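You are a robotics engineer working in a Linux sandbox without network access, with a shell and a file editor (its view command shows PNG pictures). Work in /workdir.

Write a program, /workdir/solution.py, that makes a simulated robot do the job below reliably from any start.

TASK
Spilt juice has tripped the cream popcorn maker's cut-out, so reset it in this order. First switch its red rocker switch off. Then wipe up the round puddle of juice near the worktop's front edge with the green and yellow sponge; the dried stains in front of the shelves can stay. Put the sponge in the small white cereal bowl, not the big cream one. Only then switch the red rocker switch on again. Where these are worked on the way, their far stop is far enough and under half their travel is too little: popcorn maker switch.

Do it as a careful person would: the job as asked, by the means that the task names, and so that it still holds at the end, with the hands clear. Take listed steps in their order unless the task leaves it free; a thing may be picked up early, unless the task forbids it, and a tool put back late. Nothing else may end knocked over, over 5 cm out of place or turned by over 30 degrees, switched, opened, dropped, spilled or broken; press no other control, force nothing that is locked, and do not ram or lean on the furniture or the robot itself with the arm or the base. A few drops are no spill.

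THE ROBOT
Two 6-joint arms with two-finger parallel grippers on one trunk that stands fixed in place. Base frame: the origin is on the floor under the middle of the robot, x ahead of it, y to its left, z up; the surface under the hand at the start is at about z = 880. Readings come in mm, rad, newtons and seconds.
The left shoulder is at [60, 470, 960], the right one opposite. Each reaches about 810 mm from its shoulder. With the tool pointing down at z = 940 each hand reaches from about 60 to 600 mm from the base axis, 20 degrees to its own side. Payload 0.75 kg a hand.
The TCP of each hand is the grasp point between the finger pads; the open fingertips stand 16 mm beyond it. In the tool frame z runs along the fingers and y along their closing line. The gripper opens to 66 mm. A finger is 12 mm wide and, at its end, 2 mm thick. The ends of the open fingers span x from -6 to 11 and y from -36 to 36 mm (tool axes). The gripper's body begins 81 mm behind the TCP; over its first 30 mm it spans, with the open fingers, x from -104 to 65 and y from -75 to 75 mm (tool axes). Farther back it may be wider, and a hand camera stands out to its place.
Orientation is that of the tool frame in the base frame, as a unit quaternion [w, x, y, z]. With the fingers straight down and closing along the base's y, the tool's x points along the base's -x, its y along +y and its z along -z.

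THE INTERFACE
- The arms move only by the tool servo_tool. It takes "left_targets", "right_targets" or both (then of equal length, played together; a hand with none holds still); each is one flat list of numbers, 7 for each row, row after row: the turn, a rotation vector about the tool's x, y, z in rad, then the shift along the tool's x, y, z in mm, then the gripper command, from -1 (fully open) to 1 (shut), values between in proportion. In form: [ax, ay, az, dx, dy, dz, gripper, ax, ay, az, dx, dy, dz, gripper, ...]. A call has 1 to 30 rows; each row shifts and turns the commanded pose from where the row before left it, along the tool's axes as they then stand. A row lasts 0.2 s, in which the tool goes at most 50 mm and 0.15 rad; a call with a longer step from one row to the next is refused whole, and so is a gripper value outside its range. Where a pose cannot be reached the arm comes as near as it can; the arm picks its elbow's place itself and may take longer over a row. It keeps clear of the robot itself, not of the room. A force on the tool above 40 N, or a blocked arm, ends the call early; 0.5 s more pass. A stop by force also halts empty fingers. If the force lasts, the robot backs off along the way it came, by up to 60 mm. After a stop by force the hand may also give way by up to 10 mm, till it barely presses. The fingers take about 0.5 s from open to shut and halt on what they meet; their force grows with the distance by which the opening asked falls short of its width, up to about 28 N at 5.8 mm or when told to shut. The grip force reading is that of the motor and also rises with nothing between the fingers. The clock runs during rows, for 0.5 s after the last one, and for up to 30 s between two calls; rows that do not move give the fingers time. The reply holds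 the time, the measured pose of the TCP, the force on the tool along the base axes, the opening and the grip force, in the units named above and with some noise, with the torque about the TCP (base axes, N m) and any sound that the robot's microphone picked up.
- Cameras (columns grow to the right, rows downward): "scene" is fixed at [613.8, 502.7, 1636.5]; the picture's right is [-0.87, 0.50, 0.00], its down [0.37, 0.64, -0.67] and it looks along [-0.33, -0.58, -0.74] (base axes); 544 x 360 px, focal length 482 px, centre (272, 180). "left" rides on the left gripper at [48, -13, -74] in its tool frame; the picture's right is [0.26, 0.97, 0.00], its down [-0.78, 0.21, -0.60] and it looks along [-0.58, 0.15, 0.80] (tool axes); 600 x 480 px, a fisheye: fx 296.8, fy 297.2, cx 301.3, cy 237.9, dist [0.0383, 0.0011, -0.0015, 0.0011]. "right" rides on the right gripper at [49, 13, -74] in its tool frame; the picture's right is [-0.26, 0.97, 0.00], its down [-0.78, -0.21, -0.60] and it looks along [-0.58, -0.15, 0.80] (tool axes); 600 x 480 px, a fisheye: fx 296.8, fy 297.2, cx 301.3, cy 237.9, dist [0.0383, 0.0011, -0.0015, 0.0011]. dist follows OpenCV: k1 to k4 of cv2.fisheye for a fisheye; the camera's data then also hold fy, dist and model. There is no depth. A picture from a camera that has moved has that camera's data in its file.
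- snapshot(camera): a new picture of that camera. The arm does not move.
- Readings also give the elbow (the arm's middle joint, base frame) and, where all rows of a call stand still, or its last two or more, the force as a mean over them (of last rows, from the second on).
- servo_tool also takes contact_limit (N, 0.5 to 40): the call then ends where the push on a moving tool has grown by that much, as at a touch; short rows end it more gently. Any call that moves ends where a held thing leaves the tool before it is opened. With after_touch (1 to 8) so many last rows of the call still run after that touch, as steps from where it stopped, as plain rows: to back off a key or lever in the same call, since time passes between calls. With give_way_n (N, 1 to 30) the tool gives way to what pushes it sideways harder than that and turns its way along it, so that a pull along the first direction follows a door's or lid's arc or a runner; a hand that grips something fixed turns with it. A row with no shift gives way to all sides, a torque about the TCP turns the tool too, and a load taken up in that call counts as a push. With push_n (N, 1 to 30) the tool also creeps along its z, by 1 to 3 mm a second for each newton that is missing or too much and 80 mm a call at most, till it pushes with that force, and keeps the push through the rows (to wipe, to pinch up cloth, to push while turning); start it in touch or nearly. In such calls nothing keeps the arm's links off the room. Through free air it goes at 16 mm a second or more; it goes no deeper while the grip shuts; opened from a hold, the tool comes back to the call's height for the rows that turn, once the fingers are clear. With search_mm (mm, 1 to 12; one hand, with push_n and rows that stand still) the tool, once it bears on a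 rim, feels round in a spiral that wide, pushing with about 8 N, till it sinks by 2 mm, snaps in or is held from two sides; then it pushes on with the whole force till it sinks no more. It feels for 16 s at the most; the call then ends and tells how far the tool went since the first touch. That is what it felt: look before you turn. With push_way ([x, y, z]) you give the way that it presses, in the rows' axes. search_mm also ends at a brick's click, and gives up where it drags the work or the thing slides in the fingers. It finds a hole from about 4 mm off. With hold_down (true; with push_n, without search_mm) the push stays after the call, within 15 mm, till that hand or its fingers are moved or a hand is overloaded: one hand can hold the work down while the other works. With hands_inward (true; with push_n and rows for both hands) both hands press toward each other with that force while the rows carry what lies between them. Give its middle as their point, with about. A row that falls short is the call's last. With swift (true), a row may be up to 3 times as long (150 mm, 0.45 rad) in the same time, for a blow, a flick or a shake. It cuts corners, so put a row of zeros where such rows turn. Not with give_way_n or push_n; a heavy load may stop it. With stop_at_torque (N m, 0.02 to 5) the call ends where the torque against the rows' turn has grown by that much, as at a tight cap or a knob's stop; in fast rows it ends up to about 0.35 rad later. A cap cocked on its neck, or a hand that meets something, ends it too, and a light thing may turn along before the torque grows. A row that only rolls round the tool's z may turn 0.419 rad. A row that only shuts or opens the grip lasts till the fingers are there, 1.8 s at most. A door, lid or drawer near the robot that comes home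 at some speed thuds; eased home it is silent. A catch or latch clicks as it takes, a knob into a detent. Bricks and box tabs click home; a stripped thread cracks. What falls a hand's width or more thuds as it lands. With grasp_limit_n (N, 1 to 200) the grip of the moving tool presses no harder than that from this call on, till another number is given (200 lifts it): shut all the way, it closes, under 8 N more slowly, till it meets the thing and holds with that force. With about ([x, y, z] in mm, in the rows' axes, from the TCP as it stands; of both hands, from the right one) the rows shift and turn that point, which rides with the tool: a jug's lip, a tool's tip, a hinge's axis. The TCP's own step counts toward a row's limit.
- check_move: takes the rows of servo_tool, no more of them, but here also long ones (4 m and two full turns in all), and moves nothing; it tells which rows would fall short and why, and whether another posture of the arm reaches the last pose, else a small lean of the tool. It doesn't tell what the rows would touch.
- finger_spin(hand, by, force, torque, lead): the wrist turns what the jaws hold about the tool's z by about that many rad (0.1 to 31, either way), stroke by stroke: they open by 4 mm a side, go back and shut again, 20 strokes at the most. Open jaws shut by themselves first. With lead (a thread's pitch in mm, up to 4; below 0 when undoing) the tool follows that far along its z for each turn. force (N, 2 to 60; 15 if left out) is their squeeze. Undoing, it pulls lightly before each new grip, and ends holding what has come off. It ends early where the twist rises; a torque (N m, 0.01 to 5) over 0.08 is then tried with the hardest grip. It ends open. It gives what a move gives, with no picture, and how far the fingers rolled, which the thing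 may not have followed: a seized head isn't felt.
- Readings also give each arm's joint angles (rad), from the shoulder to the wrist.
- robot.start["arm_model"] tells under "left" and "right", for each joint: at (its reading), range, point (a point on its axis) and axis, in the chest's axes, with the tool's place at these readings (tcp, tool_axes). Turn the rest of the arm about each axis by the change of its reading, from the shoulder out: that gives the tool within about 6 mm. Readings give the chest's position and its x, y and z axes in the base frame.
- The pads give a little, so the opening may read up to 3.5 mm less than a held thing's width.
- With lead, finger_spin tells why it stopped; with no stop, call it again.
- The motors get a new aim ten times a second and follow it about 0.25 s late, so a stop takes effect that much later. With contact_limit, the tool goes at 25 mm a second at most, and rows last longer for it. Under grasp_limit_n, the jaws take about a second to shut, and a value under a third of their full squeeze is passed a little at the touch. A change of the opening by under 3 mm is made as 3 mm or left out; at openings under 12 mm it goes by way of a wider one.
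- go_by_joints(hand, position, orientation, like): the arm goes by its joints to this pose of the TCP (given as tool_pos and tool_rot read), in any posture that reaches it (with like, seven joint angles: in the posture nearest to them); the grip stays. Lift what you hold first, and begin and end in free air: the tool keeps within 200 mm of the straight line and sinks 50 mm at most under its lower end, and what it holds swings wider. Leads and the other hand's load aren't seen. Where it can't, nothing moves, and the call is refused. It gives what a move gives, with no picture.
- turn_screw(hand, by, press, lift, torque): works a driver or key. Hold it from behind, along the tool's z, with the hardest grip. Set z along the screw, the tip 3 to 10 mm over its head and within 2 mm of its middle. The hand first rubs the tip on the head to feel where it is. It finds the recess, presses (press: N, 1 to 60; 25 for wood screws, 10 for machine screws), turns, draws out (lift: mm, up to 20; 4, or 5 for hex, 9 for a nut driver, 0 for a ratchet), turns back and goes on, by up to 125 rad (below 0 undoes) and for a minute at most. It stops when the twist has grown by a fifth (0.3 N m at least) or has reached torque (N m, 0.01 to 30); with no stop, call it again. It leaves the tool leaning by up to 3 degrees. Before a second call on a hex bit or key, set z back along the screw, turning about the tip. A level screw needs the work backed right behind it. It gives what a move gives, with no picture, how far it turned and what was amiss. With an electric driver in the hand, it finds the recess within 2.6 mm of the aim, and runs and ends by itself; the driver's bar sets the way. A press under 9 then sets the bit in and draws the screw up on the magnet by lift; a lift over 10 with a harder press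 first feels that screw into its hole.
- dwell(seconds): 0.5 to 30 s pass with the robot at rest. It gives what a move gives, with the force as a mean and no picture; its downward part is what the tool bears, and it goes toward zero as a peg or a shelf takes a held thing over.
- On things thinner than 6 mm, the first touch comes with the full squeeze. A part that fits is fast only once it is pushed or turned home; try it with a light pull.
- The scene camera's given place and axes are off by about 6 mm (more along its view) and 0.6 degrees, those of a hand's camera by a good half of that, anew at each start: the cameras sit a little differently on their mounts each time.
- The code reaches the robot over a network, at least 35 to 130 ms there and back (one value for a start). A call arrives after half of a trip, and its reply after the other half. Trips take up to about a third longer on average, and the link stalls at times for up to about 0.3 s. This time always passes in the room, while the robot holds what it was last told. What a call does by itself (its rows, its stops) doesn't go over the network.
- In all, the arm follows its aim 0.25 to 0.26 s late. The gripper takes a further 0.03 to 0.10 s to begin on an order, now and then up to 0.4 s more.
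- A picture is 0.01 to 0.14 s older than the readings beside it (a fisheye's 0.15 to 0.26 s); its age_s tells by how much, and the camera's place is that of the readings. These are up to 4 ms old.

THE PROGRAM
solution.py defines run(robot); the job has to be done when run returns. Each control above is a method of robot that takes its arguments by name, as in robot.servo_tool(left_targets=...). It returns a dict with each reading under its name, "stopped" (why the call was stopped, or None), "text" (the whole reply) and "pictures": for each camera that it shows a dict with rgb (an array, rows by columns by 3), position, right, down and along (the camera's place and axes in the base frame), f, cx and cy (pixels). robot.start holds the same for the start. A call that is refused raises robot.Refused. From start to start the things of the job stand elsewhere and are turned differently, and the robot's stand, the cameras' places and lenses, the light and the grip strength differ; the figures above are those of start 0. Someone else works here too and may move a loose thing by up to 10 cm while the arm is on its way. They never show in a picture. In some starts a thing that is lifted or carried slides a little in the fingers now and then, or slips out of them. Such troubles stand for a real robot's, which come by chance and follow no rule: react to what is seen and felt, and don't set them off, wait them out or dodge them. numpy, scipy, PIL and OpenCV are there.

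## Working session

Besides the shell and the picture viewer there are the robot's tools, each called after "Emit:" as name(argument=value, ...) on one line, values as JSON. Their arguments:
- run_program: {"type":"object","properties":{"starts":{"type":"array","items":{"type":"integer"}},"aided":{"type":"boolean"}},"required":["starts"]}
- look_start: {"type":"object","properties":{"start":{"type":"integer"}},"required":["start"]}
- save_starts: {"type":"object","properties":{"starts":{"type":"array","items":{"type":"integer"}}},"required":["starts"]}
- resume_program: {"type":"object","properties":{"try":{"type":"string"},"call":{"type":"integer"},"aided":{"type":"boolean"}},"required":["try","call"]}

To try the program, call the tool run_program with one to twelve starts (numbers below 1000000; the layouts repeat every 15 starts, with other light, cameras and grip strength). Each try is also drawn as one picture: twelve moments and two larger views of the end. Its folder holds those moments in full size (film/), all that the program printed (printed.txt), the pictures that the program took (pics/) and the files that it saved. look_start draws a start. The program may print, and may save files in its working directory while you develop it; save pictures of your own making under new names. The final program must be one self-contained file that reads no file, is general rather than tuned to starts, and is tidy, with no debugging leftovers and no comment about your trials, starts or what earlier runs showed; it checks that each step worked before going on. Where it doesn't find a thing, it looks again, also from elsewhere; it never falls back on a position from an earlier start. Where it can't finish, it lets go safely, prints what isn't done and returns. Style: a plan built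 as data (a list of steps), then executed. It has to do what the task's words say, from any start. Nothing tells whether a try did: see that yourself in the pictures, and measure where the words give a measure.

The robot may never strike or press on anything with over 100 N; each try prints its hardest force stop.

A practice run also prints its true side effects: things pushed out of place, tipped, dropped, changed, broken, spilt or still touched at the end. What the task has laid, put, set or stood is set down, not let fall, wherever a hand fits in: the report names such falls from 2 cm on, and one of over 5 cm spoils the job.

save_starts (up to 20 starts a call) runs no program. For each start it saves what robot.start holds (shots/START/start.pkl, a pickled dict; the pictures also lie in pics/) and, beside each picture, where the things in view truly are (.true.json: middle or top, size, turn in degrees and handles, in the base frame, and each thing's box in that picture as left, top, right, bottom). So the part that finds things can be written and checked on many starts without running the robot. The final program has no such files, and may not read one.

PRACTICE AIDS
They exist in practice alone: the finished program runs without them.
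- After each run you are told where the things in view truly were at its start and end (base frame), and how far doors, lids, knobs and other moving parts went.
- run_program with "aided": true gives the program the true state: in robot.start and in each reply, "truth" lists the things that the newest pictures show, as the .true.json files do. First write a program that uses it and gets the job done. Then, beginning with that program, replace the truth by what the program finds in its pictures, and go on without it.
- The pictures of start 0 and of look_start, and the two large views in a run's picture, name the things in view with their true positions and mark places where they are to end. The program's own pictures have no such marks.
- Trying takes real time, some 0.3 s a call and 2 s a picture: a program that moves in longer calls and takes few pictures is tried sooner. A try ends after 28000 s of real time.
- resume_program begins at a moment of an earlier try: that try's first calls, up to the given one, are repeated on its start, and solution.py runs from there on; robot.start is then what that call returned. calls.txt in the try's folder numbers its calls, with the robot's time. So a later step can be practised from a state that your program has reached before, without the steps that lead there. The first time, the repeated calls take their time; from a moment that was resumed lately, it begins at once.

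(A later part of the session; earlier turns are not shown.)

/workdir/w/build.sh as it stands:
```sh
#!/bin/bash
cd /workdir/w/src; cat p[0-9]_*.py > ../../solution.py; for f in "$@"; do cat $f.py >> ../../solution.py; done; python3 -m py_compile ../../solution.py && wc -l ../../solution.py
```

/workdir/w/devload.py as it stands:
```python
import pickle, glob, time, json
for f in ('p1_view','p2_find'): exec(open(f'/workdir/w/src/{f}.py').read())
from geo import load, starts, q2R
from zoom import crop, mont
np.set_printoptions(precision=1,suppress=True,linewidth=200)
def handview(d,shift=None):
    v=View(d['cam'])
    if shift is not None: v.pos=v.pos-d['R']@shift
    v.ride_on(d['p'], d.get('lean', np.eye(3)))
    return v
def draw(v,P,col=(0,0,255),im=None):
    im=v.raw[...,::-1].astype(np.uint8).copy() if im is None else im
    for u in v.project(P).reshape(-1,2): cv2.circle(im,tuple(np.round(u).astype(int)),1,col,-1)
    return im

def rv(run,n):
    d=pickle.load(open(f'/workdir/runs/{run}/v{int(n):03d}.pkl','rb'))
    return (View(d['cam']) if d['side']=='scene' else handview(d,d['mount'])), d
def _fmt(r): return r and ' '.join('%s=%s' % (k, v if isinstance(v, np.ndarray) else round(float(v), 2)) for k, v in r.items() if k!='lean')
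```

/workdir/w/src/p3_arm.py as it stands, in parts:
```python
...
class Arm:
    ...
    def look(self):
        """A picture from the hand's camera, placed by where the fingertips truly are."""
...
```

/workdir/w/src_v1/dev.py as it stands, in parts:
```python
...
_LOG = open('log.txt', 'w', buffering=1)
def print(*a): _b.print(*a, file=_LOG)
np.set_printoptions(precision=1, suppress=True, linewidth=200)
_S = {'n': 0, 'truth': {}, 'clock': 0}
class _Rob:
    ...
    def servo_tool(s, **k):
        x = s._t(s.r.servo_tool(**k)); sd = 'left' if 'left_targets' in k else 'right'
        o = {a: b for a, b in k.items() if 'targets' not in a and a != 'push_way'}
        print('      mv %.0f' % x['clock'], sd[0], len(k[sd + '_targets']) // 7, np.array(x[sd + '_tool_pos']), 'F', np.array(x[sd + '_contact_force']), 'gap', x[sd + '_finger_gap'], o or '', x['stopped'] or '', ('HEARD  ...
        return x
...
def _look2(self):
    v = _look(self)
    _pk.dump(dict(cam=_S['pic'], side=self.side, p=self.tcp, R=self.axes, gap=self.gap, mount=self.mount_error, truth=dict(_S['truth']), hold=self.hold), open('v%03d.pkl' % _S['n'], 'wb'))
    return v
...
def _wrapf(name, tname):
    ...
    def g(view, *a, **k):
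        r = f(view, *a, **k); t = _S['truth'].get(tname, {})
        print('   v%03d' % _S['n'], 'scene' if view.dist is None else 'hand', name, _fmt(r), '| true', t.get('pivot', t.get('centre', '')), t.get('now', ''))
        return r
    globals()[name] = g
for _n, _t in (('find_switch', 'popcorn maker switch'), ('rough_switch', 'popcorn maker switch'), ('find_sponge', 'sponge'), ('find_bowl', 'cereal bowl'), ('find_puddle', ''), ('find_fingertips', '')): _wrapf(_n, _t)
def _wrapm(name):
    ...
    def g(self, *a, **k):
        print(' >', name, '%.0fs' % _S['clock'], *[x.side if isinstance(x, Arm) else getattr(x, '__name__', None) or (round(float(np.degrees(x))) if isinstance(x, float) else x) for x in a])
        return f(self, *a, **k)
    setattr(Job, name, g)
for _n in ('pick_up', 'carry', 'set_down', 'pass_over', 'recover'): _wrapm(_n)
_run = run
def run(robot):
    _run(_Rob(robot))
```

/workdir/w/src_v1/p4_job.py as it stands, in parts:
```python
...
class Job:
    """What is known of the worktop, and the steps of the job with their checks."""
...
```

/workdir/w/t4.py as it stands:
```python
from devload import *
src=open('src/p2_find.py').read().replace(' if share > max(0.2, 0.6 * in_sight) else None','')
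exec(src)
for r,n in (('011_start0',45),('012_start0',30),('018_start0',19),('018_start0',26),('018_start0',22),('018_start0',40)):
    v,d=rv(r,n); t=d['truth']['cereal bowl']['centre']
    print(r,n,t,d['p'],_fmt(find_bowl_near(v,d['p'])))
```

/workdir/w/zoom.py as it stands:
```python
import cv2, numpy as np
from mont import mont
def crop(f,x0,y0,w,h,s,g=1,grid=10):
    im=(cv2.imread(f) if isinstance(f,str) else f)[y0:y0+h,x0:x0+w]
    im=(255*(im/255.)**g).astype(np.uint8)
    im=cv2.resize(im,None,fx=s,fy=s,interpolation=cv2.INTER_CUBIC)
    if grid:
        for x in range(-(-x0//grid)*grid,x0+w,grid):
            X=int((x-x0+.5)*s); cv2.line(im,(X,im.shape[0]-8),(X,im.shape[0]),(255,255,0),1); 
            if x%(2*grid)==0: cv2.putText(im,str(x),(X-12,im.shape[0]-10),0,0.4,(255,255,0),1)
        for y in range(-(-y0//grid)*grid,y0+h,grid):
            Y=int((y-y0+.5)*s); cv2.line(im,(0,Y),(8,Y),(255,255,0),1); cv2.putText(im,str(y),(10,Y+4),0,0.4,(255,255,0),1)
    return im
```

```bash
cd /workdir/w; sed -i 's/_fmt/fmt/' devload.py t4.py; python3 t4.py | cut -c1-220
```

```text
011_start0 45 [465.0, 167.0, 914.0] [469.7 170.8 995.1] rim=[463.7 168.7 948. ] share=0.46 seen=0.52 score=2.25
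012_start0 30 [516.0, 228.0, 914.0] [466.9 168.5 988.6] rim=[513.8 230.  947.8] share=0.41 seen=0.47 score=2.96
018_start0 19 [465.0, 167.0, 914.0] [ 404.1 -189.  1000.5] rim=[ 427.1 -217.8  948. ] share=0.08 seen=0.56 score=1.21
018_start0 26 [465.0, 167.0, 914.0] [ 291.1 -238.8 1122.2] rim=[ 306.1 -370.4  948.1] share=0.11 seen=0.47 score=1.4
018_start0 22 [465.0, 167.0, 914.0] [ 402.  -186.3  969. ] rim=[ 413.7 -204.6  950.3] share=0.11 seen=0.61 score=1.42
018_start0 40 [465.0, 167.0, 914.0] [ 403.2 -187.6  998.9] rim=[ 427.6 -220.2  948.3] share=0.07 seen=0.49 score=1.27
```

```bash
cd /workdir/w; python3 - <<'EOF'
s=open('src/dev.py').read()
s=s.replace("mount=self.mount_error,","mount=self.mount_error, lean=self.lean,")
s=s.replace("('find_bowl', 'cereal bowl'),","('find_bowl', 'cereal bowl'), ('find_bowl_near', 'cereal bowl'),")
s=s.replace("t.get('now', ''))","t.get('now', t.get('top_z', '')))")
s=s.replace("'gap', x[sd + '_finger_gap'],","'gap', x[sd + '_finger_gap'], x[sd + '_finger_force'],")
s=s.replace("x['stopped'] or '',","(x['stopped'] or '').split(';')[0].replace('stopped', 'STOP'),")
s=s.replace("'pass_over', 'recover')","'pass_over', 'clear_hands', 'let_go', 'straddle', 'wipe', 'worktop_is_dry', 'put_in_bowl', 'sponge_is_in_bowl', 'work_switch')")
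s=s.replace("(round(float(np.degrees(x))) if isinstance(x, float) else x)","(round(float(np.degrees(x))) if isinstance(x, float) and abs(x) < 7 else tuple(round(float(y), 2) for y in x) if isinstance(x, tuple) else x)")
s=s.replace("_run = run\n",'''_sf = Job.sight_fingertip
def _sf2(self, arm, grasp):
    r = _sf(self, arm, grasp); print('   tip', r); return r
Job.sight_fingertip = _sf2
_lg = Job.let_go
def _lg2(self, arm, level):
    if arm.hold:
        arm.look(); t = _S['truth'].get('sponge', {}); print('   RELEASE level', level, 'tcp', arm.tcp, 'sag %.1f' % arm.hold.sag, t.get('centre'), t.get('top_z'))
    _lg(self, arm, level); t = _S['truth'].get('sponge', {}); print('   RELEASED', t.get('centre'), t.get('top_z'))
Job.let_go = _lg2
_run = run
''')
s=s.replace("def print(*a): _b.print(*a, file=_LOG)","def print(*a):\n    _b.print(*a, file=_LOG)\n    if not str(a[0]).startswith(' ') and not str(a[0]).endswith(': done') and not str(a[0]).startswith('REP'): _b.print('%.0fs' % _S['clock'], str(a[0])[:110])")
open('src/dev.py','w').write(s)
EOF
./build.sh dev
```

```text
1154 ../../solution.py
```

Emit:
run_program(starts=[0,2,3,4,5,6,7,8,9,10,11,12], aided=true)

```text
start 0: the program crashed; ended at 98 s after 66 calls; force stops 0; side effects: sponge is still touched; picture: runs/021_start0/film.png
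truly, at the start (base frame, mm): popcorn maker switch middle [572.0, -110.0, 932.0], turned to 12.0 degrees (shut -12.0, open 12.0); sponge middle [431.0, -191.0, 896.0]; cereal bowl middle [465.0, 167.0, 914.0], turned -119.0 degrees; dispenser knob middle [418.0, -406.0, 1031.0], turned to -0.0 degrees (shut 0.0, open 360.0); dispenser lid middle [470.0, -420.0, 1259.0], turned -105.0 degrees; cereal dispenser middle [480.0, -423.0, 1060.0], turned -105.0 degrees; popcorn maker hood middle [650.0, -69.0, 1117.0], turned 180.0 degrees; jar lid middle [550.0, 320.0, 972.0], turned -80.0 degrees; popcorn maker middle [648.0, -110.0, 971.0], turned 180.0 degrees; popping corn jar middle [550.0, 320.0, 927.0], turned -80.0 degrees
truly, at the end (base frame, mm): popcorn maker switch middle [572.0, -110.0, 931.0], turned to -12.0 degrees (shut -12.0, open 12.0); sponge middle [346.0, -181.0, 931.0]; cereal bowl middle [465.0, 167.0, 914.0], turned -119.0 degrees; dispenser knob middle [418.0, -406.0, 1031.0], turned to -0.0 degrees (shut 0.0, open 360.0); cereal dispenser middle [480.0, -423.0, 1060.0], turned -105.0 degrees; jar lid middle [550.0, 320.0, 972.0], turned -80.0 degrees; popcorn maker middle [649.0, -110.0, 971.0], turned -180.0 degrees; popping corn jar middle [550.0, 320.0, 927.0], turned -80.0 degrees; popcorn maker hood middle [650.0, -70.0, 1117.0], turned -180.0 degrees
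truly, parts that move: popcorn maker switch turns from -12 (shut) to 12 (open) degrees: 12 at the start, -12 to 12 on the way, -12 at the end; dispenser knob turns from 0 (shut) to 360 (open) degrees: -0 at the start, -0 to -0 on the way, -0 at the end
Traceback (most recent call last):
  File "solution.py", line 1154, in run
    _run(_Rob(robot))
    ~~~~^^^^^^^^^^^^^
  File "solution.py", line 1082, in run
    if not carry_out(job, step):
           ~~~~~~~~~^^^^^^^^^^^
  File "solution.py", line 1069, in carry_out
    if step.check(job, *step.arguments):
       ~~~~~~~~~~^^^^^^^^^^^^^^^^^^^^^^
  File "solution.py", line 986, in worktop_is_dry
    for view in self.views(self.arms):
                ~~~~~~~~~~^^^^^^^^^^^
  File "solution.py", line 672, in views
    yield arm.look()
          ~~~~~~~~^^
  File "solution.py", line 1120, in _look2
    _pk.dump(dict(cam=_S['pic'], side=self.side, p=self.tcp, R=self.axes, gap=self.gap, mount=self.mount_error, lean=self.lean, truth=dict(_S['truth']), hold=self.hold), open('v%03d.pkl' % _S['n'], 'wb'))
    ~~~~~~~~^^^^^^^^^^^^^^^^^^^^^^^^^^^^^^^^^^^^^^^^^^^^^^^^^^^^^^^^^^^^^^^^^^^^^^^^^^^^^^^^^^^^^^^^^^^^^^^^^^^^^^^^^^^^^^^^^^^^^^^^^^^^^^^^^^^^^^^^^^^^^^^^^^^^^^^^^^^^^^^^^^^^^^^^^^^^^^^^^^^^^^^^^^^^^^^^
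_pickle.PicklingError: Can't pickle <class '<run_path>.Hold'>: import of module '<run_path>' failed

start 2: the program crashed; ended at 116 s after 80 calls; force stops 0; side effects: sponge is still touched; picture: runs/021_start2/film.png
truly, at the start (base frame, mm): popcorn maker switch middle [572.0, -10.0, 932.0], turned to 12.0 degrees (shut -12.0, open 12.0); sponge middle [273.0, -66.0, 896.0]; cereal bowl middle [538.0, 230.0, 914.0], turned -141.0 degrees; dispenser knob middle [418.0, -306.0, 1031.0], turned to -0.0 degrees (shut 0.0, open 360.0); dispenser lid middle [470.0, -320.0, 1259.0], turned -105.0 degrees; cereal dispenser middle [480.0, -323.0, 1060.0], turned -105.0 degrees; popcorn maker hood middle [650.0, 31.0, 1117.0], turned -180.0 degrees; popcorn maker middle [648.0, -10.0, 971.0], turned -180.0 degrees; jar lid middle [550.0, 420.0, 972.0], turned -80.0 degrees
truly, at the end (base frame, mm): popcorn maker switch middle [572.0, -10.0, 931.0], turned to -12.0 degrees (shut -12.0, open 12.0); sponge middle [357.0, 231.0, 924.0]; cereal bowl middle [538.0, 230.0, 914.0], turned -141.0 degrees; dispenser knob middle [418.0, -306.0, 1031.0], turned to -0.0 degrees (shut 0.0, open 360.0); dispenser lid middle [470.0, -320.0, 1259.0], turned -105.0 degrees; cereal dispenser middle [480.0, -323.0, 1060.0], turned -105.0 degrees; popping corn jar middle [550.0, 420.0, 927.0], turned -80.0 degrees; jar lid middle [550.0, 420.0, 972.0], turned -80.0 degrees; popcorn maker middle [649.0, -10.0, 971.0], turned -180.0 degrees; popcorn maker hood middle [651.0, 31.0, 1117.0], turned -180.0 degrees; dial middle [720.0, 410.0, 928.0], turned to 0.0 degrees (shut 0.0, open 355.0); kitchen timer middle [720.0, 410.0, 897.0], turned -102.0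 degrees
truly, parts that move: popcorn maker switch turns from -12 (shut) to 12 (open) degrees: 12 at the start, -12 to 12 on the way, -12 at the end; dispenser knob turns from 0 (shut) to 360 (open) degrees: -0 at the start, -0 to -0 on the way, -0 at the end; dial turns from 0 (shut) to 355 (open) degrees: 0 at the start, 0 to 0 on the way, 0 at the end
Traceback (most recent call last):
  File "solution.py", line 1154, in run
    _run(_Rob(robot))
    ~~~~^^^^^^^^^^^^^
  File "solution.py", line 1082, in run
    if not carry_out(job, step):
           ~~~~~~~~~^^^^^^^^^^^
  File "solution.py", line 1069, in carry_out
    if step.check(job, *step.arguments):
       ~~~~~~~~~~^^^^^^^^^^^^^^^^^^^^^^
  File "solution.py", line 986, in worktop_is_dry
    for view in self.views(self.arms):
                ~~~~~~~~~~^^^^^^^^^^^
  File "solution.py", line 672, in views
    yield arm.look()
          ~~~~~~~~^^
  File "solution.py", line 1120, in _look2
    _pk.dump(dict(cam=_S['pic'], side=self.side, p=self.tcp, R=self.axes, gap=self.gap, mount=self.mount_error, lean=self.lean, truth=dict(_S['truth']), hold=self.hold), open('v%03d.pkl' % _S['n'], 'wb'))
    ~~~~~~~~^^^^^^^^^^^^^^^^^^^^^^^^^^^^^^^^^^^^^^^^^^^^^^^^^^^^^^^^^^^^^^^^^^^^^^^^^^^^^^^^^^^^^^^^^^^^^^^^^^^^^^^^^^^^^^^^^^^^^^^^^^^^^^^^^^^^^^^^^^^^^^^^^^^^^^^^^^^^^^^^^^^^^^^^^^^^^^^^^^^^^^^^^^^^^^^^
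_pickle.PicklingError: Can't pickle <class '<run_path>.Hold'>: import of module '<run_path>' failed

start 3: the program crashed; ended at 211 s after 161 calls; force stops 0; side effects: sponge is still touched; picture: runs/021_start3/film.png
truly, at the start (base frame, mm): popcorn maker switch middle [572.0, -110.0, 932.0], turned to 12.0 degrees (shut -12.0, open 12.0); sponge middle [429.0, -172.0, 896.0]; cereal bowl middle [452.0, 140.0, 914.0], turned 17.0 degrees; dispenser knob middle [418.0, -406.0, 1031.0], turned to -0.0 degrees (shut 0.0, open 360.0); cereal dispenser middle [480.0, -423.0, 1060.0], turned -105.0 degrees; popcorn maker hood middle [650.0, -69.0, 1117.0], turned -180.0 degrees; jar lid middle [550.0, 320.0, 972.0], turned -80.0 degrees; popcorn maker middle [648.0, -110.0, 971.0], turned -180.0 degrees; popping corn jar middle [550.0, 320.0, 927.0], turned -80.0 degrees
truly, at the end (base frame, mm): popcorn maker switch middle [572.0, -110.0, 931.0], turned to -12.0 degrees (shut -12.0, open 12.0); sponge middle [348.0, -207.0, 931.0]; cereal bowl middle [452.0, 140.0, 914.0], turned 17.0 degrees; dispenser knob middle [418.0, -406.0, 1031.0], turned to -0.0 degrees (shut 0.0, open 360.0); cereal dispenser middle [480.0, -423.0, 1060.0], turned -105.0 degrees; jar lid middle [550.0, 320.0, 972.0], turned -80.0 degrees; popcorn maker middle [649.0, -110.0, 971.0], turned -180.0 degrees; popping corn jar middle [550.0, 320.0, 927.0], turned -80.0 degrees; popcorn maker hood middle [650.0, -69.0, 1117.0], turned -180.0 degrees
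truly, parts that move: popcorn maker switch turns from -12 (shut) to 12 (open) degrees: 12 at the start, -12 to 12 on the way, -12 at the end; dispenser knob turns from 0 (shut) to 360 (open) degrees: -0 at the start, -0 to -0 on the way, -0 at the end
74s wipe up the puddle: the sponge slipped out of the fingers
112s wipe up the puddle: the sponge slipped out of the fingers
151s wipe up the puddle: the sponge slipped out of the fingers
Traceback (most recent call last):
  File "solution.py", line 1154, in run
    _run(_Rob(robot))
    ~~~~^^^^^^^^^^^^^
  File "solution.py", line 1082, in run
    if not carry_out(job, step):
           ~~~~~~~~~^^^^^^^^^^^
  File "solution.py", line 1069, in carry_out
    if step.check(job, *step.arguments):
       ~~~~~~~~~~^^^^^^^^^^^^^^^^^^^^^^
  File "solution.py", line 986, in worktop_is_dry
    for view in self.views(self.arms):
                ~~~~~~~~~~^^^^^^^^^^^
  File "solution.py", line 672, in views
    yield arm.look()
          ~~~~~~~~^^
  File "solution.py", line 1120, in _look2
    _pk.dump(dict(cam=_S['pic'], side=self.side, p=self.tcp, R=self.axes, gap=self.gap, mount=self.mount_error, lean=self.lean, truth=dict(_S['truth']), hold=self.hold), open('v%03d.pkl' % _S['n'], 'wb'))
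    ~~~~~~~~^^^^^^^^^^^^^^^^^^^^^^^^^^^^^^^^^^^^^^^^^^^^^^^^^^^^^^^^^^^^^^^^^^^^^^^^^^^^^^^^^^^^^^^^^^^^^^^^^^^^^^^^^^^^^^^^^^^^^^^^^^^^^^^^^^^^^^^^^^^^^^^^^^^^^^^^^^^^^^^^^^^^^^^^^^^^^^^^^^^^^^^^^^^^^^^^
_pickle.PicklingError: Can't pickle <class '<run_path>.Hold'>: import of module '<run_path>' failed

start 4: the program crashed; ended at 101 s after 73 calls; force stops 0; side effects: sponge is still touched; picture: runs/021_start4/film.png
truly, at the start (base frame, mm): popcorn maker switch middle [622.0, -110.0, 932.0], turned to 12.0 degrees (shut -12.0, open 12.0); sponge middle [324.0, -216.0, 896.0]; cereal bowl middle [544.0, 149.0, 914.0], turned -164.0 degrees; dispenser knob middle [468.0, -406.0, 1031.0], turned to -0.0 degrees (shut 0.0, open 360.0); dispenser lid middle [520.0, -420.0, 1259.0], turned -105.0 degrees; cereal dispenser middle [530.0, -423.0, 1060.0], turned -105.0 degrees; popcorn maker hood middle [700.0, -69.0, 1117.0], turned 180.0 degrees; jar lid middle [600.0, 320.0, 972.0], turned -80.0 degrees; popping corn jar middle [600.0, 320.0, 927.0], turned -80.0 degrees
truly, at the end (base frame, mm): popcorn maker switch middle [622.0, -110.0, 931.0], turned to -12.0 degrees (shut -12.0, open 12.0); sponge middle [394.0, -166.0, 935.0]; cereal bowl middle [544.0, 149.0, 914.0], turned -164.0 degrees; dispenser knob middle [468.0, -406.0, 1031.0], turned to -0.0 degrees (shut 0.0, open 360.0); cereal dispenser middle [530.0, -423.0, 1060.0], turned -105.0 degrees; popcorn maker middle [699.0, -110.0, 971.0], turned -180.0 degrees; jar lid middle [600.0, 320.0, 972.0], turned -80.0 degrees; popcorn maker hood middle [700.0, -70.0, 1117.0], turned -180.0 degrees; popping corn jar middle [600.0, 320.0, 927.0], turned -80.0 degrees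; dispenser lid middle [520.0, -420.0, 1259.0], turned -105.0 degrees
truly, parts that move: popcorn maker switch turns from -12 (shut) to 12 (open) degrees: 12 at the start, -12 to 12 on the way, -12 at the end; dispenser knob turns from 0 (shut) to 360 (open) degrees: -0 at the start, -0 to -0 on the way, -0 at the end; top right pantry counter drawer slides from 0 (shut) to 705 (open) mm: 0 at the start, 0 to 0 on the way, 0 at the end; right pantry counter cupboard door turns from 0 (shut) to 94 (open) degrees: 0 at the start, 0 to 0 on the way, 0 at the end
Traceback (most recent call last):
  File "solution.py", line 1154, in run
    _run(_Rob(robot))
    ~~~~^^^^^^^^^^^^^
  File "solution.py", line 1082, in run
    if not carry_out(job, step):
           ~~~~~~~~~^^^^^^^^^^^
  File "solution.py", line 1069, in carry_out
    if step.check(job, *step.arguments):
       ~~~~~~~~~~^^^^^^^^^^^^^^^^^^^^^^
  File "solution.py", line 986, in worktop_is_dry
    for view in self.views(self.arms):
                ~~~~~~~~~~^^^^^^^^^^^
  File "solution.py", line 672, in views
    yield arm.look()
          ~~~~~~~~^^
  File "solution.py", line 1120, in _look2
    _pk.dump(dict(cam=_S['pic'], side=self.side, p=self.tcp, R=self.axes, gap=self.gap, mount=self.mount_error, lean=self.lean, truth=dict(_S['truth']), hold=self.hold), open('v%03d.pkl' % _S['n'], 'wb'))
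    ~~~~~~~~^^^^^^^^^^^^^^^^^^^^^^^^^^^^^^^^^^^^^^^^^^^^^^^^^^^^^^^^^^^^^^^^^^^^^^^^^^^^^^^^^^^^^^^^^^^^^^^^^^^^^^^^^^^^^^^^^^^^^^^^^^^^^^^^^^^^^^^^^^^^^^^^^^^^^^^^^^^^^^^^^^^^^^^^^^^^^^^^^^^^^^^^^^^^^^^^
_pickle.PicklingError: Can't pickle <class '<run_path>.Hold'>: import of module '<run_path>' failed

start 5: the program crashed; ended at 123 s after 82 calls; force stops 0; side effects: sponge is still touched; picture: runs/021_start5/film.png
truly, at the start (base frame, mm): popcorn maker switch middle [572.0, -160.0, 932.0], turned to 12.0 degrees (shut -12.0, open 12.0); sponge middle [412.0, -287.0, 896.0]; cereal bowl middle [467.0, 109.0, 914.0], turned -21.0 degrees; dispenser knob middle [418.0, -456.0, 1031.0], turned to -0.0 degrees (shut 0.0, open 360.0); dispenser lid middle [470.0, -470.0, 1259.0], turned -105.0 degrees; cereal dispenser middle [480.0, -473.0, 1060.0], turned -105.0 degrees; jar lid middle [550.0, 270.0, 972.0], turned -80.0 degrees; popcorn maker hood middle [650.0, -119.0, 1117.0], turned -180.0 degrees; popcorn maker middle [648.0, -160.0, 971.0], turned -180.0 degrees
truly, at the end (base frame, mm): popcorn maker switch middle [572.0, -160.0, 931.0], turned to -12.0 degrees (shut -12.0, open 12.0); sponge middle [358.0, -233.0, 932.0]; cereal bowl middle [467.0, 109.0, 914.0], turned -21.0 degrees; dispenser knob middle [418.0, -456.0, 1031.0], turned to -0.0 degrees (shut 0.0, open 360.0); cereal dispenser middle [480.0, -473.0, 1060.0], turned -105.0 degrees; popcorn maker middle [649.0, -160.0, 971.0], turned -180.0 degrees; jar lid middle [550.0, 270.0, 972.0], turned -80.0 degrees; popping corn jar middle [550.0, 270.0, 927.0], turned -80.0 degrees; popcorn maker hood middle [650.0, -119.0, 1117.0], turned -180.0 degrees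; dispenser lid middle [470.0, -470.0, 1259.0], turned -105.0 degrees
truly, parts that move: popcorn maker switch turns from -12 (shut) to 12 (open) degrees: 12 at the start, -12 to 12 on the way, -12 at the end; dispenser knob turns from 0 (shut) to 360 (open) degrees: -0 at the start, -0 to -0 on the way, -0 at the end
Traceback (most recent call last):
  File "solution.py", line 1154, in run
    _run(_Rob(robot))
    ~~~~^^^^^^^^^^^^^
  File "solution.py", line 1082, in run
    if not carry_out(job, step):
           ~~~~~~~~~^^^^^^^^^^^
  File "solution.py", line 1069, in carry_out
    if step.check(job, *step.arguments):
       ~~~~~~~~~~^^^^^^^^^^^^^^^^^^^^^^
  File "solution.py", line 986, in worktop_is_dry
    for view in self.views(self.arms):
                ~~~~~~~~~~^^^^^^^^^^^
  File "solution.py", line 672, in views
    yield arm.look()
          ~~~~~~~~^^
  File "solution.py", line 1120, in _look2
    _pk.dump(dict(cam=_S['pic'], side=self.side, p=self.tcp, R=self.axes, gap=self.gap, mount=self.mount_error, lean=self.lean, truth=dict(_S['truth']), hold=self.hold), open('v%03d.pkl' % _S['n'], 'wb'))
    ~~~~~~~~^^^^^^^^^^^^^^^^^^^^^^^^^^^^^^^^^^^^^^^^^^^^^^^^^^^^^^^^^^^^^^^^^^^^^^^^^^^^^^^^^^^^^^^^^^^^^^^^^^^^^^^^^^^^^^^^^^^^^^^^^^^^^^^^^^^^^^^^^^^^^^^^^^^^^^^^^^^^^^^^^^^^^^^^^^^^^^^^^^^^^^^^^^^^^^^^
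_pickle.PicklingError: Can't pickle <class '<run_path>.Hold'>: import of module '<run_path>' failed

start 6: the program crashed; ended at 115 s after 80 calls; force stops 0; side effects: sponge is still touched; picture: runs/021_start6/film.png
truly, at the start (base frame, mm): popcorn maker switch middle [622.0, -160.0, 932.0], turned to 12.0 degrees (shut -12.0, open 12.0); sponge middle [504.0, -210.0, 896.0]; cereal bowl middle [382.0, 69.0, 914.0], turned 1.0 degrees; dispenser knob middle [468.0, -456.0, 1031.0], turned to -0.0 degrees (shut 0.0, open 360.0); dispenser lid middle [520.0, -470.0, 1259.0], turned -105.0 degrees; cereal dispenser middle [530.0, -473.0, 1060.0], turned -105.0 degrees; jar lid middle [600.0, 270.0, 972.0], turned -80.0 degrees; popcorn maker hood middle [700.0, -119.0, 1117.0], turned -180.0 degrees
truly, at the end (base frame, mm): popcorn maker switch middle [622.0, -160.0, 931.0], turned to -12.0 degrees (shut -12.0, open 12.0); sponge middle [398.0, -229.0, 931.0]; cereal bowl middle [382.0, 69.0, 914.0], turned 1.0 degrees; dispenser knob middle [468.0, -456.0, 1031.0], turned to -0.0 degrees (shut 0.0, open 360.0); cereal dispenser middle [530.0, -473.0, 1060.0], turned -105.0 degrees; popcorn maker middle [699.0, -160.0, 971.0], turned 180.0 degrees; jar lid middle [600.0, 270.0, 972.0], turned -80.0 degrees; popcorn maker hood middle [701.0, -119.0, 1117.0], turned 180.0 degrees; popping corn jar middle [600.0, 270.0, 927.0], turned -80.0 degrees; dispenser lid middle [520.0, -470.0, 1259.0], turned -105.0 degrees
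truly, parts that move: popcorn maker switch turns from -12 (shut) to 12 (open) degrees: 12 at the start, -12 to 12 on the way, -12 at the end; dispenser knob turns from 0 (shut) to 360 (open) degrees: -0 at the start, -0 to -0 on the way, -0 at the end; top right pantry counter drawer slides from 0 (shut) to 705 (open) mm: 0 at the start, 0 to 0 on the way, 0 at the end
Traceback (most recent call last):
  File "solution.py", line 1154, in run
    _run(_Rob(robot))
    ~~~~^^^^^^^^^^^^^
  File "solution.py", line 1082, in run
    if not carry_out(job, step):
           ~~~~~~~~~^^^^^^^^^^^
  File "solution.py", line 1069, in carry_out
    if step.check(job, *step.arguments):
       ~~~~~~~~~~^^^^^^^^^^^^^^^^^^^^^^
  File "solution.py", line 986, in worktop_is_dry
    for view in self.views(self.arms):
                ~~~~~~~~~~^^^^^^^^^^^
  File "solution.py", line 672, in views
    yield arm.look()
          ~~~~~~~~^^
  File "solution.py", line 1120, in _look2
    _pk.dump(dict(cam=_S['pic'], side=self.side, p=self.tcp, R=self.axes, gap=self.gap, mount=self.mount_error, lean=self.lean, truth=dict(_S['truth']), hold=self.hold), open('v%03d.pkl' % _S['n'], 'wb'))
    ~~~~~~~~^^^^^^^^^^^^^^^^^^^^^^^^^^^^^^^^^^^^^^^^^^^^^^^^^^^^^^^^^^^^^^^^^^^^^^^^^^^^^^^^^^^^^^^^^^^^^^^^^^^^^^^^^^^^^^^^^^^^^^^^^^^^^^^^^^^^^^^^^^^^^^^^^^^^^^^^^^^^^^^^^^^^^^^^^^^^^^^^^^^^^^^^^^^^^^^^
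_pickle.PicklingError: Can't pickle <class '<run_path>.Hold'>: import of module '<run_path>' failed

start 7: the program crashed; ended at 105 s after 70 calls; force stops 0; side effects: sponge is still touched; picture: runs/021_start7/film.png
truly, at the start (base frame, mm): popcorn maker switch middle [622.0, -60.0, 932.0], turned to 12.0 degrees (shut -12.0, open 12.0); sponge middle [351.0, -141.0, 896.0]; cereal bowl middle [596.0, 129.0, 914.0], turned -15.0 degrees; dispenser knob middle [468.0, -356.0, 1031.0], turned to -0.0 degrees (shut 0.0, open 360.0); cereal dispenser middle [530.0, -373.0, 1060.0], turned -105.0 degrees; popcorn maker hood middle [700.0, -19.0, 1117.0], turned -180.0 degrees; jar lid middle [600.0, 370.0, 972.0], turned -80.0 degrees
truly, at the end (base frame, mm): popcorn maker switch middle [622.0, -59.0, 931.0], turned to -12.0 degrees (shut -12.0, open 12.0); sponge middle [402.0, -133.0, 929.0]; cereal bowl middle [596.0, 129.0, 914.0], turned -15.0 degrees; dispenser knob middle [468.0, -356.0, 1031.0], turned to -0.0 degrees (shut 0.0, open 360.0); cereal dispenser middle [530.0, -373.0, 1060.0], turned -105.0 degrees; popcorn maker middle [699.0, -60.0, 971.0], turned 180.0 degrees; jar lid middle [600.0, 370.0, 972.0], turned -80.0 degrees; popcorn maker hood middle [701.0, -19.0, 1117.0], turned 180.0 degrees; popping corn jar middle [600.0, 370.0, 927.0], turned -80.0 degrees
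truly, parts that move: popcorn maker switch turns from -12 (shut) to 12 (open) degrees: 12 at the start, -12 to 12 on the way, -12 at the end; dispenser knob turns from 0 (shut) to 360 (open) degrees: -0 at the start, -0 to -0 on the way, -0 at the end; top right pantry counter drawer slides from 0 (shut) to 705 (open) mm: 0 at the start, 0 to 0 on the way, 0 at the end; right pantry counter cupboard door turns from 0 (shut) to 94 (open) degrees: 0 at the start, 0 to 0 on the way, 0 at the end
Traceback (most recent call last):
  File "solution.py", line 1154, in run
    _run(_Rob(robot))
    ~~~~^^^^^^^^^^^^^
  File "solution.py", line 1082, in run
    if not carry_out(job, step):
           ~~~~~~~~~^^^^^^^^^^^
  File "solution.py", line 1069, in carry_out
    if step.check(job, *step.arguments):
       ~~~~~~~~~~^^^^^^^^^^^^^^^^^^^^^^
  File "solution.py", line 986, in worktop_is_dry
    for view in self.views(self.arms):
                ~~~~~~~~~~^^^^^^^^^^^
  File "solution.py", line 672, in views
    yield arm.look()
          ~~~~~~~~^^
  File "solution.py", line 1120, in _look2
    _pk.dump(dict(cam=_S['pic'], side=self.side, p=self.tcp, R=self.axes, gap=self.gap, mount=self.mount_error, lean=self.lean, truth=dict(_S['truth']), hold=self.hold), open('v%03d.pkl' % _S['n'], 'wb'))
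    ~~~~~~~~^^^^^^^^^^^^^^^^^^^^^^^^^^^^^^^^^^^^^^^^^^^^^^^^^^^^^^^^^^^^^^^^^^^^^^^^^^^^^^^^^^^^^^^^^^^^^^^^^^^^^^^^^^^^^^^^^^^^^^^^^^^^^^^^^^^^^^^^^^^^^^^^^^^^^^^^^^^^^^^^^^^^^^^^^^^^^^^^^^^^^^^^^^^^^^^^
_pickle.PicklingError: Can't pickle <class '<run_path>.Hold'>: import of module '<run_path>' failed

start 8: the program crashed; ended at 157 s after 108 calls; force stops 0; side effects: sponge is still touched; picture: runs/021_start8/film.png
truly, at the start (base frame, mm): popcorn maker switch middle [622.0, -60.0, 932.0], turned to 12.0 degrees (shut -12.0, open 12.0); sponge middle [381.0, -172.0, 896.0]; cereal bowl middle [635.0, 167.0, 914.0], turned -109.0 degrees; dispenser lid middle [520.0, -370.0, 1259.0], turned -105.0 degrees; cereal dispenser middle [530.0, -373.0, 1060.0], turned -105.0 degrees; popcorn maker hood middle [700.0, -19.0, 1117.0], turned 180.0 degrees; popcorn maker middle [698.0, -60.0, 971.0], turned 180.0 degrees
truly, at the end (base frame, mm): popcorn maker switch middle [622.0, -60.0, 931.0], turned to -12.0 degrees (shut -12.0, open 12.0); sponge middle [393.0, -147.0, 930.0]; cereal bowl middle [635.0, 167.0, 914.0], turned -109.0 degrees; dispenser knob middle [468.0, -356.0, 1031.0], turned to -0.0 degrees (shut 0.0, open 360.0); cereal dispenser middle [530.0, -373.0, 1060.0], turned -105.0 degrees; popcorn maker middle [699.0, -60.0, 971.0], turned -180.0 degrees; jar lid middle [600.0, 370.0, 972.0], turned -80.0 degrees; popcorn maker hood middle [701.0, -19.0, 1117.0], turned -180.0 degrees; popping corn jar middle [600.0, 370.0, 927.0], turned -80.0 degrees
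truly, parts that move: popcorn maker switch turns from -12 (shut) to 12 (open) degrees: 12 at the start, -12 to 12 on the way, -12 at the end; dispenser knob turns from 0 (shut) to 360 (open) degrees: -0 at the start, -0 to -0 on the way, -0 at the end; top right pantry counter drawer slides from 0 (shut) to 705 (open) mm: 0 at the start, 0 to 0 on the way, 0 at the end; right pantry counter cupboard door turns from 0 (shut) to 94 (open) degrees: 0 at the start, 0 to 0 on the way, 0 at the end
90s wipe up the puddle: the sponge slipped out of the fingers
Traceback (most recent call last):
  File "solution.py", line 1154, in run
    _run(_Rob(robot))
    ~~~~^^^^^^^^^^^^^
  File "solution.py", line 1082, in run
    if not carry_out(job, step):
           ~~~~~~~~~^^^^^^^^^^^
  File "solution.py", line 1069, in carry_out
    if step.check(job, *step.arguments):
       ~~~~~~~~~~^^^^^^^^^^^^^^^^^^^^^^
  File "solution.py", line 986, in worktop_is_dry
    for view in self.views(self.arms):
                ~~~~~~~~~~^^^^^^^^^^^
  File "solution.py", line 672, in views
    yield arm.look()
          ~~~~~~~~^^
  File "solution.py", line 1120, in _look2
    _pk.dump(dict(cam=_S['pic'], side=self.side, p=self.tcp, R=self.axes, gap=self.gap, mount=self.mount_error, lean=self.lean, truth=dict(_S['truth']), hold=self.hold), open('v%03d.pkl' % _S['n'], 'wb'))
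    ~~~~~~~~^^^^^^^^^^^^^^^^^^^^^^^^^^^^^^^^^^^^^^^^^^^^^^^^^^^^^^^^^^^^^^^^^^^^^^^^^^^^^^^^^^^^^^^^^^^^^^^^^^^^^^^^^^^^^^^^^^^^^^^^^^^^^^^^^^^^^^^^^^^^^^^^^^^^^^^^^^^^^^^^^^^^^^^^^^^^^^^^^^^^^^^^^^^^^^^^
_pickle.PicklingError: Can't pickle <class '<run_path>.Hold'>: import of module '<run_path>' failed

start 9: the program crashed; ended at 391 s after 317 calls; force stops 0; side effects: sponge is still touched; picture: runs/021_start9/film.png
truly, at the start (base frame, mm): popcorn maker switch middle [622.0, -110.0, 932.0], turned to 12.0 degrees (shut -12.0, open 12.0); sponge middle [408.0, -222.0, 896.0]; cereal bowl middle [597.0, 91.0, 914.0], turned 20.0 degrees; dispenser knob middle [468.0, -406.0, 1031.0], turned to -0.0 degrees (shut 0.0, open 360.0); cereal dispenser middle [530.0, -423.0, 1060.0], turned -105.0 degrees; jar lid middle [600.0, 320.0, 972.0], turned -80.0 degrees; popcorn maker hood middle [700.0, -69.0, 1117.0], turned -180.0 degrees; popping corn jar middle [600.0, 320.0, 927.0], turned -80.0 degrees
truly, at the end (base frame, mm): popcorn maker switch middle [622.0, -110.0, 931.0], turned to -12.0 degrees (shut -12.0, open 12.0); sponge middle [407.0, -169.0, 927.0]; cereal bowl middle [597.0, 91.0, 914.0], turned 20.0 degrees; dispenser knob middle [468.0, -406.0, 1031.0], turned to -0.0 degrees (shut 0.0, open 360.0); cereal dispenser middle [530.0, -423.0, 1060.0], turned -105.0 degrees; popcorn maker middle [699.0, -110.0, 971.0], turned -180.0 degrees; jar lid middle [600.0, 320.0, 972.0], turned -80.0 degrees; popcorn maker hood middle [701.0, -69.0, 1117.0], turned -180.0 degrees; popping corn jar middle [600.0, 320.0, 927.0], turned -80.0 degrees
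truly, parts that move: popcorn maker switch turns from -12 (shut) to 12 (open) degrees: 12 at the start, -12 to 12 on the way, -12 at the end; dispenser knob turns from 0 (shut) to 360 (open) degrees: -0 at the start, -0 to -0 on the way, -0 at the end; top right pantry counter drawer slides from 0 (shut) to 705 (open) mm: 0 at the start, 0 to 0 on the way, 0 at the end; second right pantry counter drawer slides from 0 (shut) to 705 (open) mm: 0 at the start, 0 to 0 on the way, 0 at the end
96s wipe up the puddle: a finger has caught on the sponge
143s wipe up the puddle: a finger has caught on the sponge
190s wipe up the puddle: a finger has caught on the sponge
236s wipe up the puddle: a finger has caught on the sponge
283s wipe up the puddle: a finger has caught on the sponge
328s wipe up the puddle: a finger has caught on the sponge
Traceback (most recent call last):
  File "solution.py", line 1154, in run
    _run(_Rob(robot))
    ~~~~^^^^^^^^^^^^^
  File "solution.py", line 1082, in run
    if not carry_out(job, step):
           ~~~~~~~~~^^^^^^^^^^^
  File "solution.py", line 1069, in carry_out
    if step.check(job, *step.arguments):
       ~~~~~~~~~~^^^^^^^^^^^^^^^^^^^^^^
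  File "solution.py", line 986, in worktop_is_dry
    for view in self.views(self.arms):
                ~~~~~~~~~~^^^^^^^^^^^
  File "solution.py", line 672, in views
    yield arm.look()
          ~~~~~~~~^^
  File "solution.py", line 1120, in _look2
    _pk.dump(dict(cam=_S['pic'], side=self.side, p=self.tcp, R=self.axes, gap=self.gap, mount=self.mount_error, lean=self.lean, truth=dict(_S['truth']), hold=self.hold), open('v%03d.pkl' % _S['n'], 'wb'))
    ~~~~~~~~^^^^^^^^^^^^^^^^^^^^^^^^^^^^^^^^^^^^^^^^^^^^^^^^^^^^^^^^^^^^^^^^^^^^^^^^^^^^^^^^^^^^^^^^^^^^^^^^^^^^^^^^^^^^^^^^^^^^^^^^^^^^^^^^^^^^^^^^^^^^^^^^^^^^^^^^^^^^^^^^^^^^^^^^^^^^^^^^^^^^^^^^^^^^^^^^
_pickle.PicklingError: Can't pickle <class '<run_path>.Hold'>: import of module '<run_path>' failed

start 10: the program crashed; ended at 107 s after 71 calls; force stops 0; side effects: sponge is still touched; picture: runs/021_start10/film.png
truly, at the start (base frame, mm): popcorn maker switch middle [572.0, -110.0, 932.0], turned to 12.0 degrees (shut -12.0, open 12.0); sponge middle [350.0, -223.0, 896.0]; cereal bowl middle [455.0, 138.0, 914.0], turned 35.0 degrees; dispenser knob middle [418.0, -406.0, 1031.0], turned to -0.0 degrees (shut 0.0, open 360.0); dispenser lid middle [470.0, -420.0, 1259.0], turned -105.0 degrees; jar lid middle [550.0, 320.0, 972.0], turned -80.0 degrees; popcorn maker hood middle [650.0, -69.0, 1117.0], turned -180.0 degrees; cereal dispenser middle [480.0, -423.0, 1060.0], turned -105.0 degrees; popping corn jar middle [550.0, 320.0, 927.0], turned -80.0 degrees
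truly, at the end (base frame, mm): popcorn maker switch middle [572.0, -110.0, 931.0], turned to -12.0 degrees (shut -12.0, open 12.0); sponge middle [346.0, -178.0, 928.0]; cereal bowl middle [455.0, 138.0, 914.0], turned 35.0 degrees; dispenser knob middle [418.0, -406.0, 1031.0], turned to -0.0 degrees (shut 0.0, open 360.0); cereal dispenser middle [480.0, -423.0, 1060.0], turned -105.0 degrees; jar lid middle [550.0, 320.0, 972.0], turned -80.0 degrees; popcorn maker middle [649.0, -110.0, 971.0], turned -180.0 degrees; popping corn jar middle [550.0, 320.0, 927.0], turned -80.0 degrees; popcorn maker hood middle [650.0, -69.0, 1117.0], turned -180.0 degrees; dispenser lid middle [470.0, -420.0, 1259.0], turned -105.0 degrees
truly, parts that move: popcorn maker switch turns from -12 (shut) to 12 (open) degrees: 12 at the start, -12 to 12 on the way, -12 at the end; dispenser knob turns from 0 (shut) to 360 (open) degrees: -0 at the start, -0 to -0 on the way, -0 at the end; top right pantry counter drawer slides from 0 (shut) to 705 (open) mm: 0 at the start, 0 to 0 on the way, 0 at the end
Traceback (most recent call last):
  File "solution.py", line 1154, in run
    _run(_Rob(robot))
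    ~~~~^^^^^^^^^^^^^
  File "solution.py", line 1082, in run
    if not carry_out(job, step):
           ~~~~~~~~~^^^^^^^^^^^
  File "solution.py", line 1069, in carry_out
    if step.check(job, *step.arguments):
       ~~~~~~~~~~^^^^^^^^^^^^^^^^^^^^^^
  File "solution.py", line 986, in worktop_is_dry
    for view in self.views(self.arms):
                ~~~~~~~~~~^^^^^^^^^^^
  File "solution.py", line 672, in views
    yield arm.look()
          ~~~~~~~~^^
  File "solution.py", line 1120, in _look2
    _pk.dump(dict(cam=_S['pic'], side=self.side, p=self.tcp, R=self.axes, gap=self.gap, mount=self.mount_error, lean=self.lean, truth=dict(_S['truth']), hold=self.hold), open('v%03d.pkl' % _S['n'], 'wb'))
    ~~~~~~~~^^^^^^^^^^^^^^^^^^^^^^^^^^^^^^^^^^^^^^^^^^^^^^^^^^^^^^^^^^^^^^^^^^^^^^^^^^^^^^^^^^^^^^^^^^^^^^^^^^^^^^^^^^^^^^^^^^^^^^^^^^^^^^^^^^^^^^^^^^^^^^^^^^^^^^^^^^^^^^^^^^^^^^^^^^^^^^^^^^^^^^^^^^^^^^^^
_pickle.PicklingError: Can't pickle <class '<run_path>.Hold'>: import of module '<run_path>' failed

start 11: the program crashed; ended at 113 s after 75 calls; force stops 0; side effects: sponge is still touched; picture: runs/021_start11/film.png
truly, at the start (base frame, mm): popcorn maker switch middle [572.0, -60.0, 932.0], turned to 12.0 degrees (shut -12.0, open 12.0); sponge middle [384.0, -108.0, 896.0]; cereal bowl middle [346.0, 246.0, 914.0], turned 123.0 degrees; dispenser knob middle [418.0, -357.0, 1031.0], turned to -0.0 degrees (shut 0.0, open 360.0); jar lid middle [550.0, 370.0, 972.0], turned -80.0 degrees; popping corn jar middle [550.0, 370.0, 927.0], turned -80.0 degrees; cereal dispenser middle [479.0, -373.0, 1060.0], turned -105.0 degrees; popcorn maker hood middle [650.0, -19.0, 1117.0], turned -180.0 degrees; popcorn maker middle [648.0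, -60.0, 971.0], turned -180.0 degrees
truly, at the end (base frame, mm): popcorn maker switch middle [572.0, -60.0, 931.0], turned to -12.0 degrees (shut -12.0, open 12.0); sponge middle [343.0, -129.0, 926.0]; cereal bowl middle [346.0, 246.0, 914.0], turned 123.0 degrees; dispenser knob middle [418.0, -357.0, 1031.0], turned to -0.0 degrees (shut 0.0, open 360.0); cereal dispenser middle [479.0, -373.0, 1060.0], turned -105.0 degrees; popcorn maker middle [649.0, -60.0, 971.0], turned -180.0 degrees; jar lid middle [550.0, 370.0, 972.0], turned -80.0 degrees; popping corn jar middle [550.0, 370.0, 927.0], turned -80.0 degrees; popcorn maker hood middle [650.0, -19.0, 1117.0], turned -180.0 degrees
truly, parts that move: popcorn maker switch turns from -12 (shut) to 12 (open) degrees: 12 at the start, -12 to 12 on the way, -12 at the end; dispenser knob turns from 0 (shut) to 360 (open) degrees: -0 at the start, -0 to -0 on the way, -0 at the end
Traceback (most recent call last):
  File "solution.py", line 1154, in run
    _run(_Rob(robot))
    ~~~~^^^^^^^^^^^^^
  File "solution.py", line 1082, in run
    if not carry_out(job, step):
           ~~~~~~~~~^^^^^^^^^^^
  File "solution.py", line 1069, in carry_out
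    if step.check(job, *step.arguments):
       ~~~~~~~~~~^^^^^^^^^^^^^^^^^^^^^^
  File "solution.py", line 986, in worktop_is_dry
    for view in self.views(self.arms):
                ~~~~~~~~~~^^^^^^^^^^^
  File "solution.py", line 672, in views
    yield arm.look()
          ~~~~~~~~^^
  File "solution.py", line 1120, in _look2
    _pk.dump(dict(cam=_S['pic'], side=self.side, p=self.tcp, R=self.axes, gap=self.gap, mount=self.mount_error, lean=self.lean, truth=dict(_S['truth']), hold=self.hold), open('v%03d.pkl' % _S['n'], 'wb'))
    ~~~~~~~~^^^^^^^^^^^^^^^^^^^^^^^^^^^^^^^^^^^^^^^^^^^^^^^^^^^^^^^^^^^^^^^^^^^^^^^^^^^^^^^^^^^^^^^^^^^^^^^^^^^^^^^^^^^^^^^^^^^^^^^^^^^^^^^^^^^^^^^^^^^^^^^^^^^^^^^^^^^^^^^^^^^^^^^^^^^^^^^^^^^^^^^^^^^^^^^^
_pickle.PicklingError: Can't pickle <class '<run_path>.Hold'>: import of module '<run_path>' failed

start 12: the program crashed; ended at 105 s after 72 calls; force stops 0; side effects: sponge is still touched; picture: runs/021_start12/film.png
truly, at the start (base frame, mm): popcorn maker switch middle [572.0, -110.0, 932.0], turned to 12.0 degrees (shut -12.0, open 12.0); sponge middle [297.0, -146.0, 896.0]; cereal bowl middle [548.0, 160.0, 914.0], turned -80.0 degrees; dispenser knob middle [418.0, -406.0, 1031.0], turned to -0.0 degrees (shut 0.0, open 360.0); dispenser lid middle [470.0, -420.0, 1259.0], turned -105.0 degrees; cereal dispenser middle [480.0, -423.0, 1060.0], turned -105.0 degrees; jar lid middle [550.0, 320.0, 972.0], turned -80.0 degrees; popcorn maker hood middle [650.0, -69.0, 1117.0], turned -180.0 degrees; popping corn jar middle [550.0, 320.0, 927.0], turned -80.0 degrees
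truly, at the end (base frame, mm): popcorn maker switch middle [573.0, -112.0, 931.0], turned to -12.0 degrees (shut -12.0, open 12.0); sponge middle [353.0, -184.0, 927.0]; cereal bowl middle [548.0, 160.0, 914.0], turned -80.0 degrees; dispenser knob middle [418.0, -406.0, 1031.0], turned to -0.0 degrees (shut 0.0, open 360.0); cereal dispenser middle [480.0, -423.0, 1060.0], turned -105.0 degrees; jar lid middle [550.0, 320.0, 972.0], turned -80.0 degrees; popcorn maker middle [649.0, -111.0, 971.0], turned -179.0 degrees; popping corn jar middle [550.0, 320.0, 927.0], turned -80.0 degrees; popcorn maker hood middle [650.0, -70.0, 1117.0], turned -179.0 degrees; dispenser lid middle [470.0, -420.0, 1259.0], turned -105.0 degrees
truly, parts that move: popcorn maker switch turns from -12 (shut) to 12 (open) degrees: 12 at the start, -12 to 12 on the way, -12 at the end; dispenser knob turns from 0 (shut) to 360 (open) degrees: -0 at the start, -0 to -0 on the way, -0 at the end
Traceback (most recent call last):
  File "solution.py", line 1154, in run
    _run(_Rob(robot))
    ~~~~^^^^^^^^^^^^^
  File "solution.py", line 1082, in run
    if not carry_out(job, step):
           ~~~~~~~~~^^^^^^^^^^^
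  File "solution.py", line 1069, in carry_out
    if step.check(job, *step.arguments):
       ~~~~~~~~~~^^^^^^^^^^^^^^^^^^^^^^
  File "solution.py", line 986, in worktop_is_dry
    for view in self.views(self.arms):
                ~~~~~~~~~~^^^^^^^^^^^
  File "solution.py", line 672, in views
    yield arm.look()
          ~~~~~~~~^^
  File "solution.py", line 1120, in _look2
    _pk.dump(dict(cam=_S['pic'], side=self.side, p=self.tcp, R=self.axes, gap=self.gap, mount=self.mount_error, lean=self.lean, truth=dict(_S['truth']), hold=self.hold), open('v%03d.pkl' % _S['n'], 'wb'))
    ~~~~~~~~^^^^^^^^^^^^^^^^^^^^^^^^^^^^^^^^^^^^^^^^^^^^^^^^^^^^^^^^^^^^^^^^^^^^^^^^^^^^^^^^^^^^^^^^^^^^^^^^^^^^^^^^^^^^^^^^^^^^^^^^^^^^^^^^^^^^^^^^^^^^^^^^^^^^^^^^^^^^^^^^^^^^^^^^^^^^^^^^^^^^^^^^^^^^^^^^
_pickle.PicklingError: Can't pickle <class '<run_path>.Hold'>: import of module '<run_path>' failed
```

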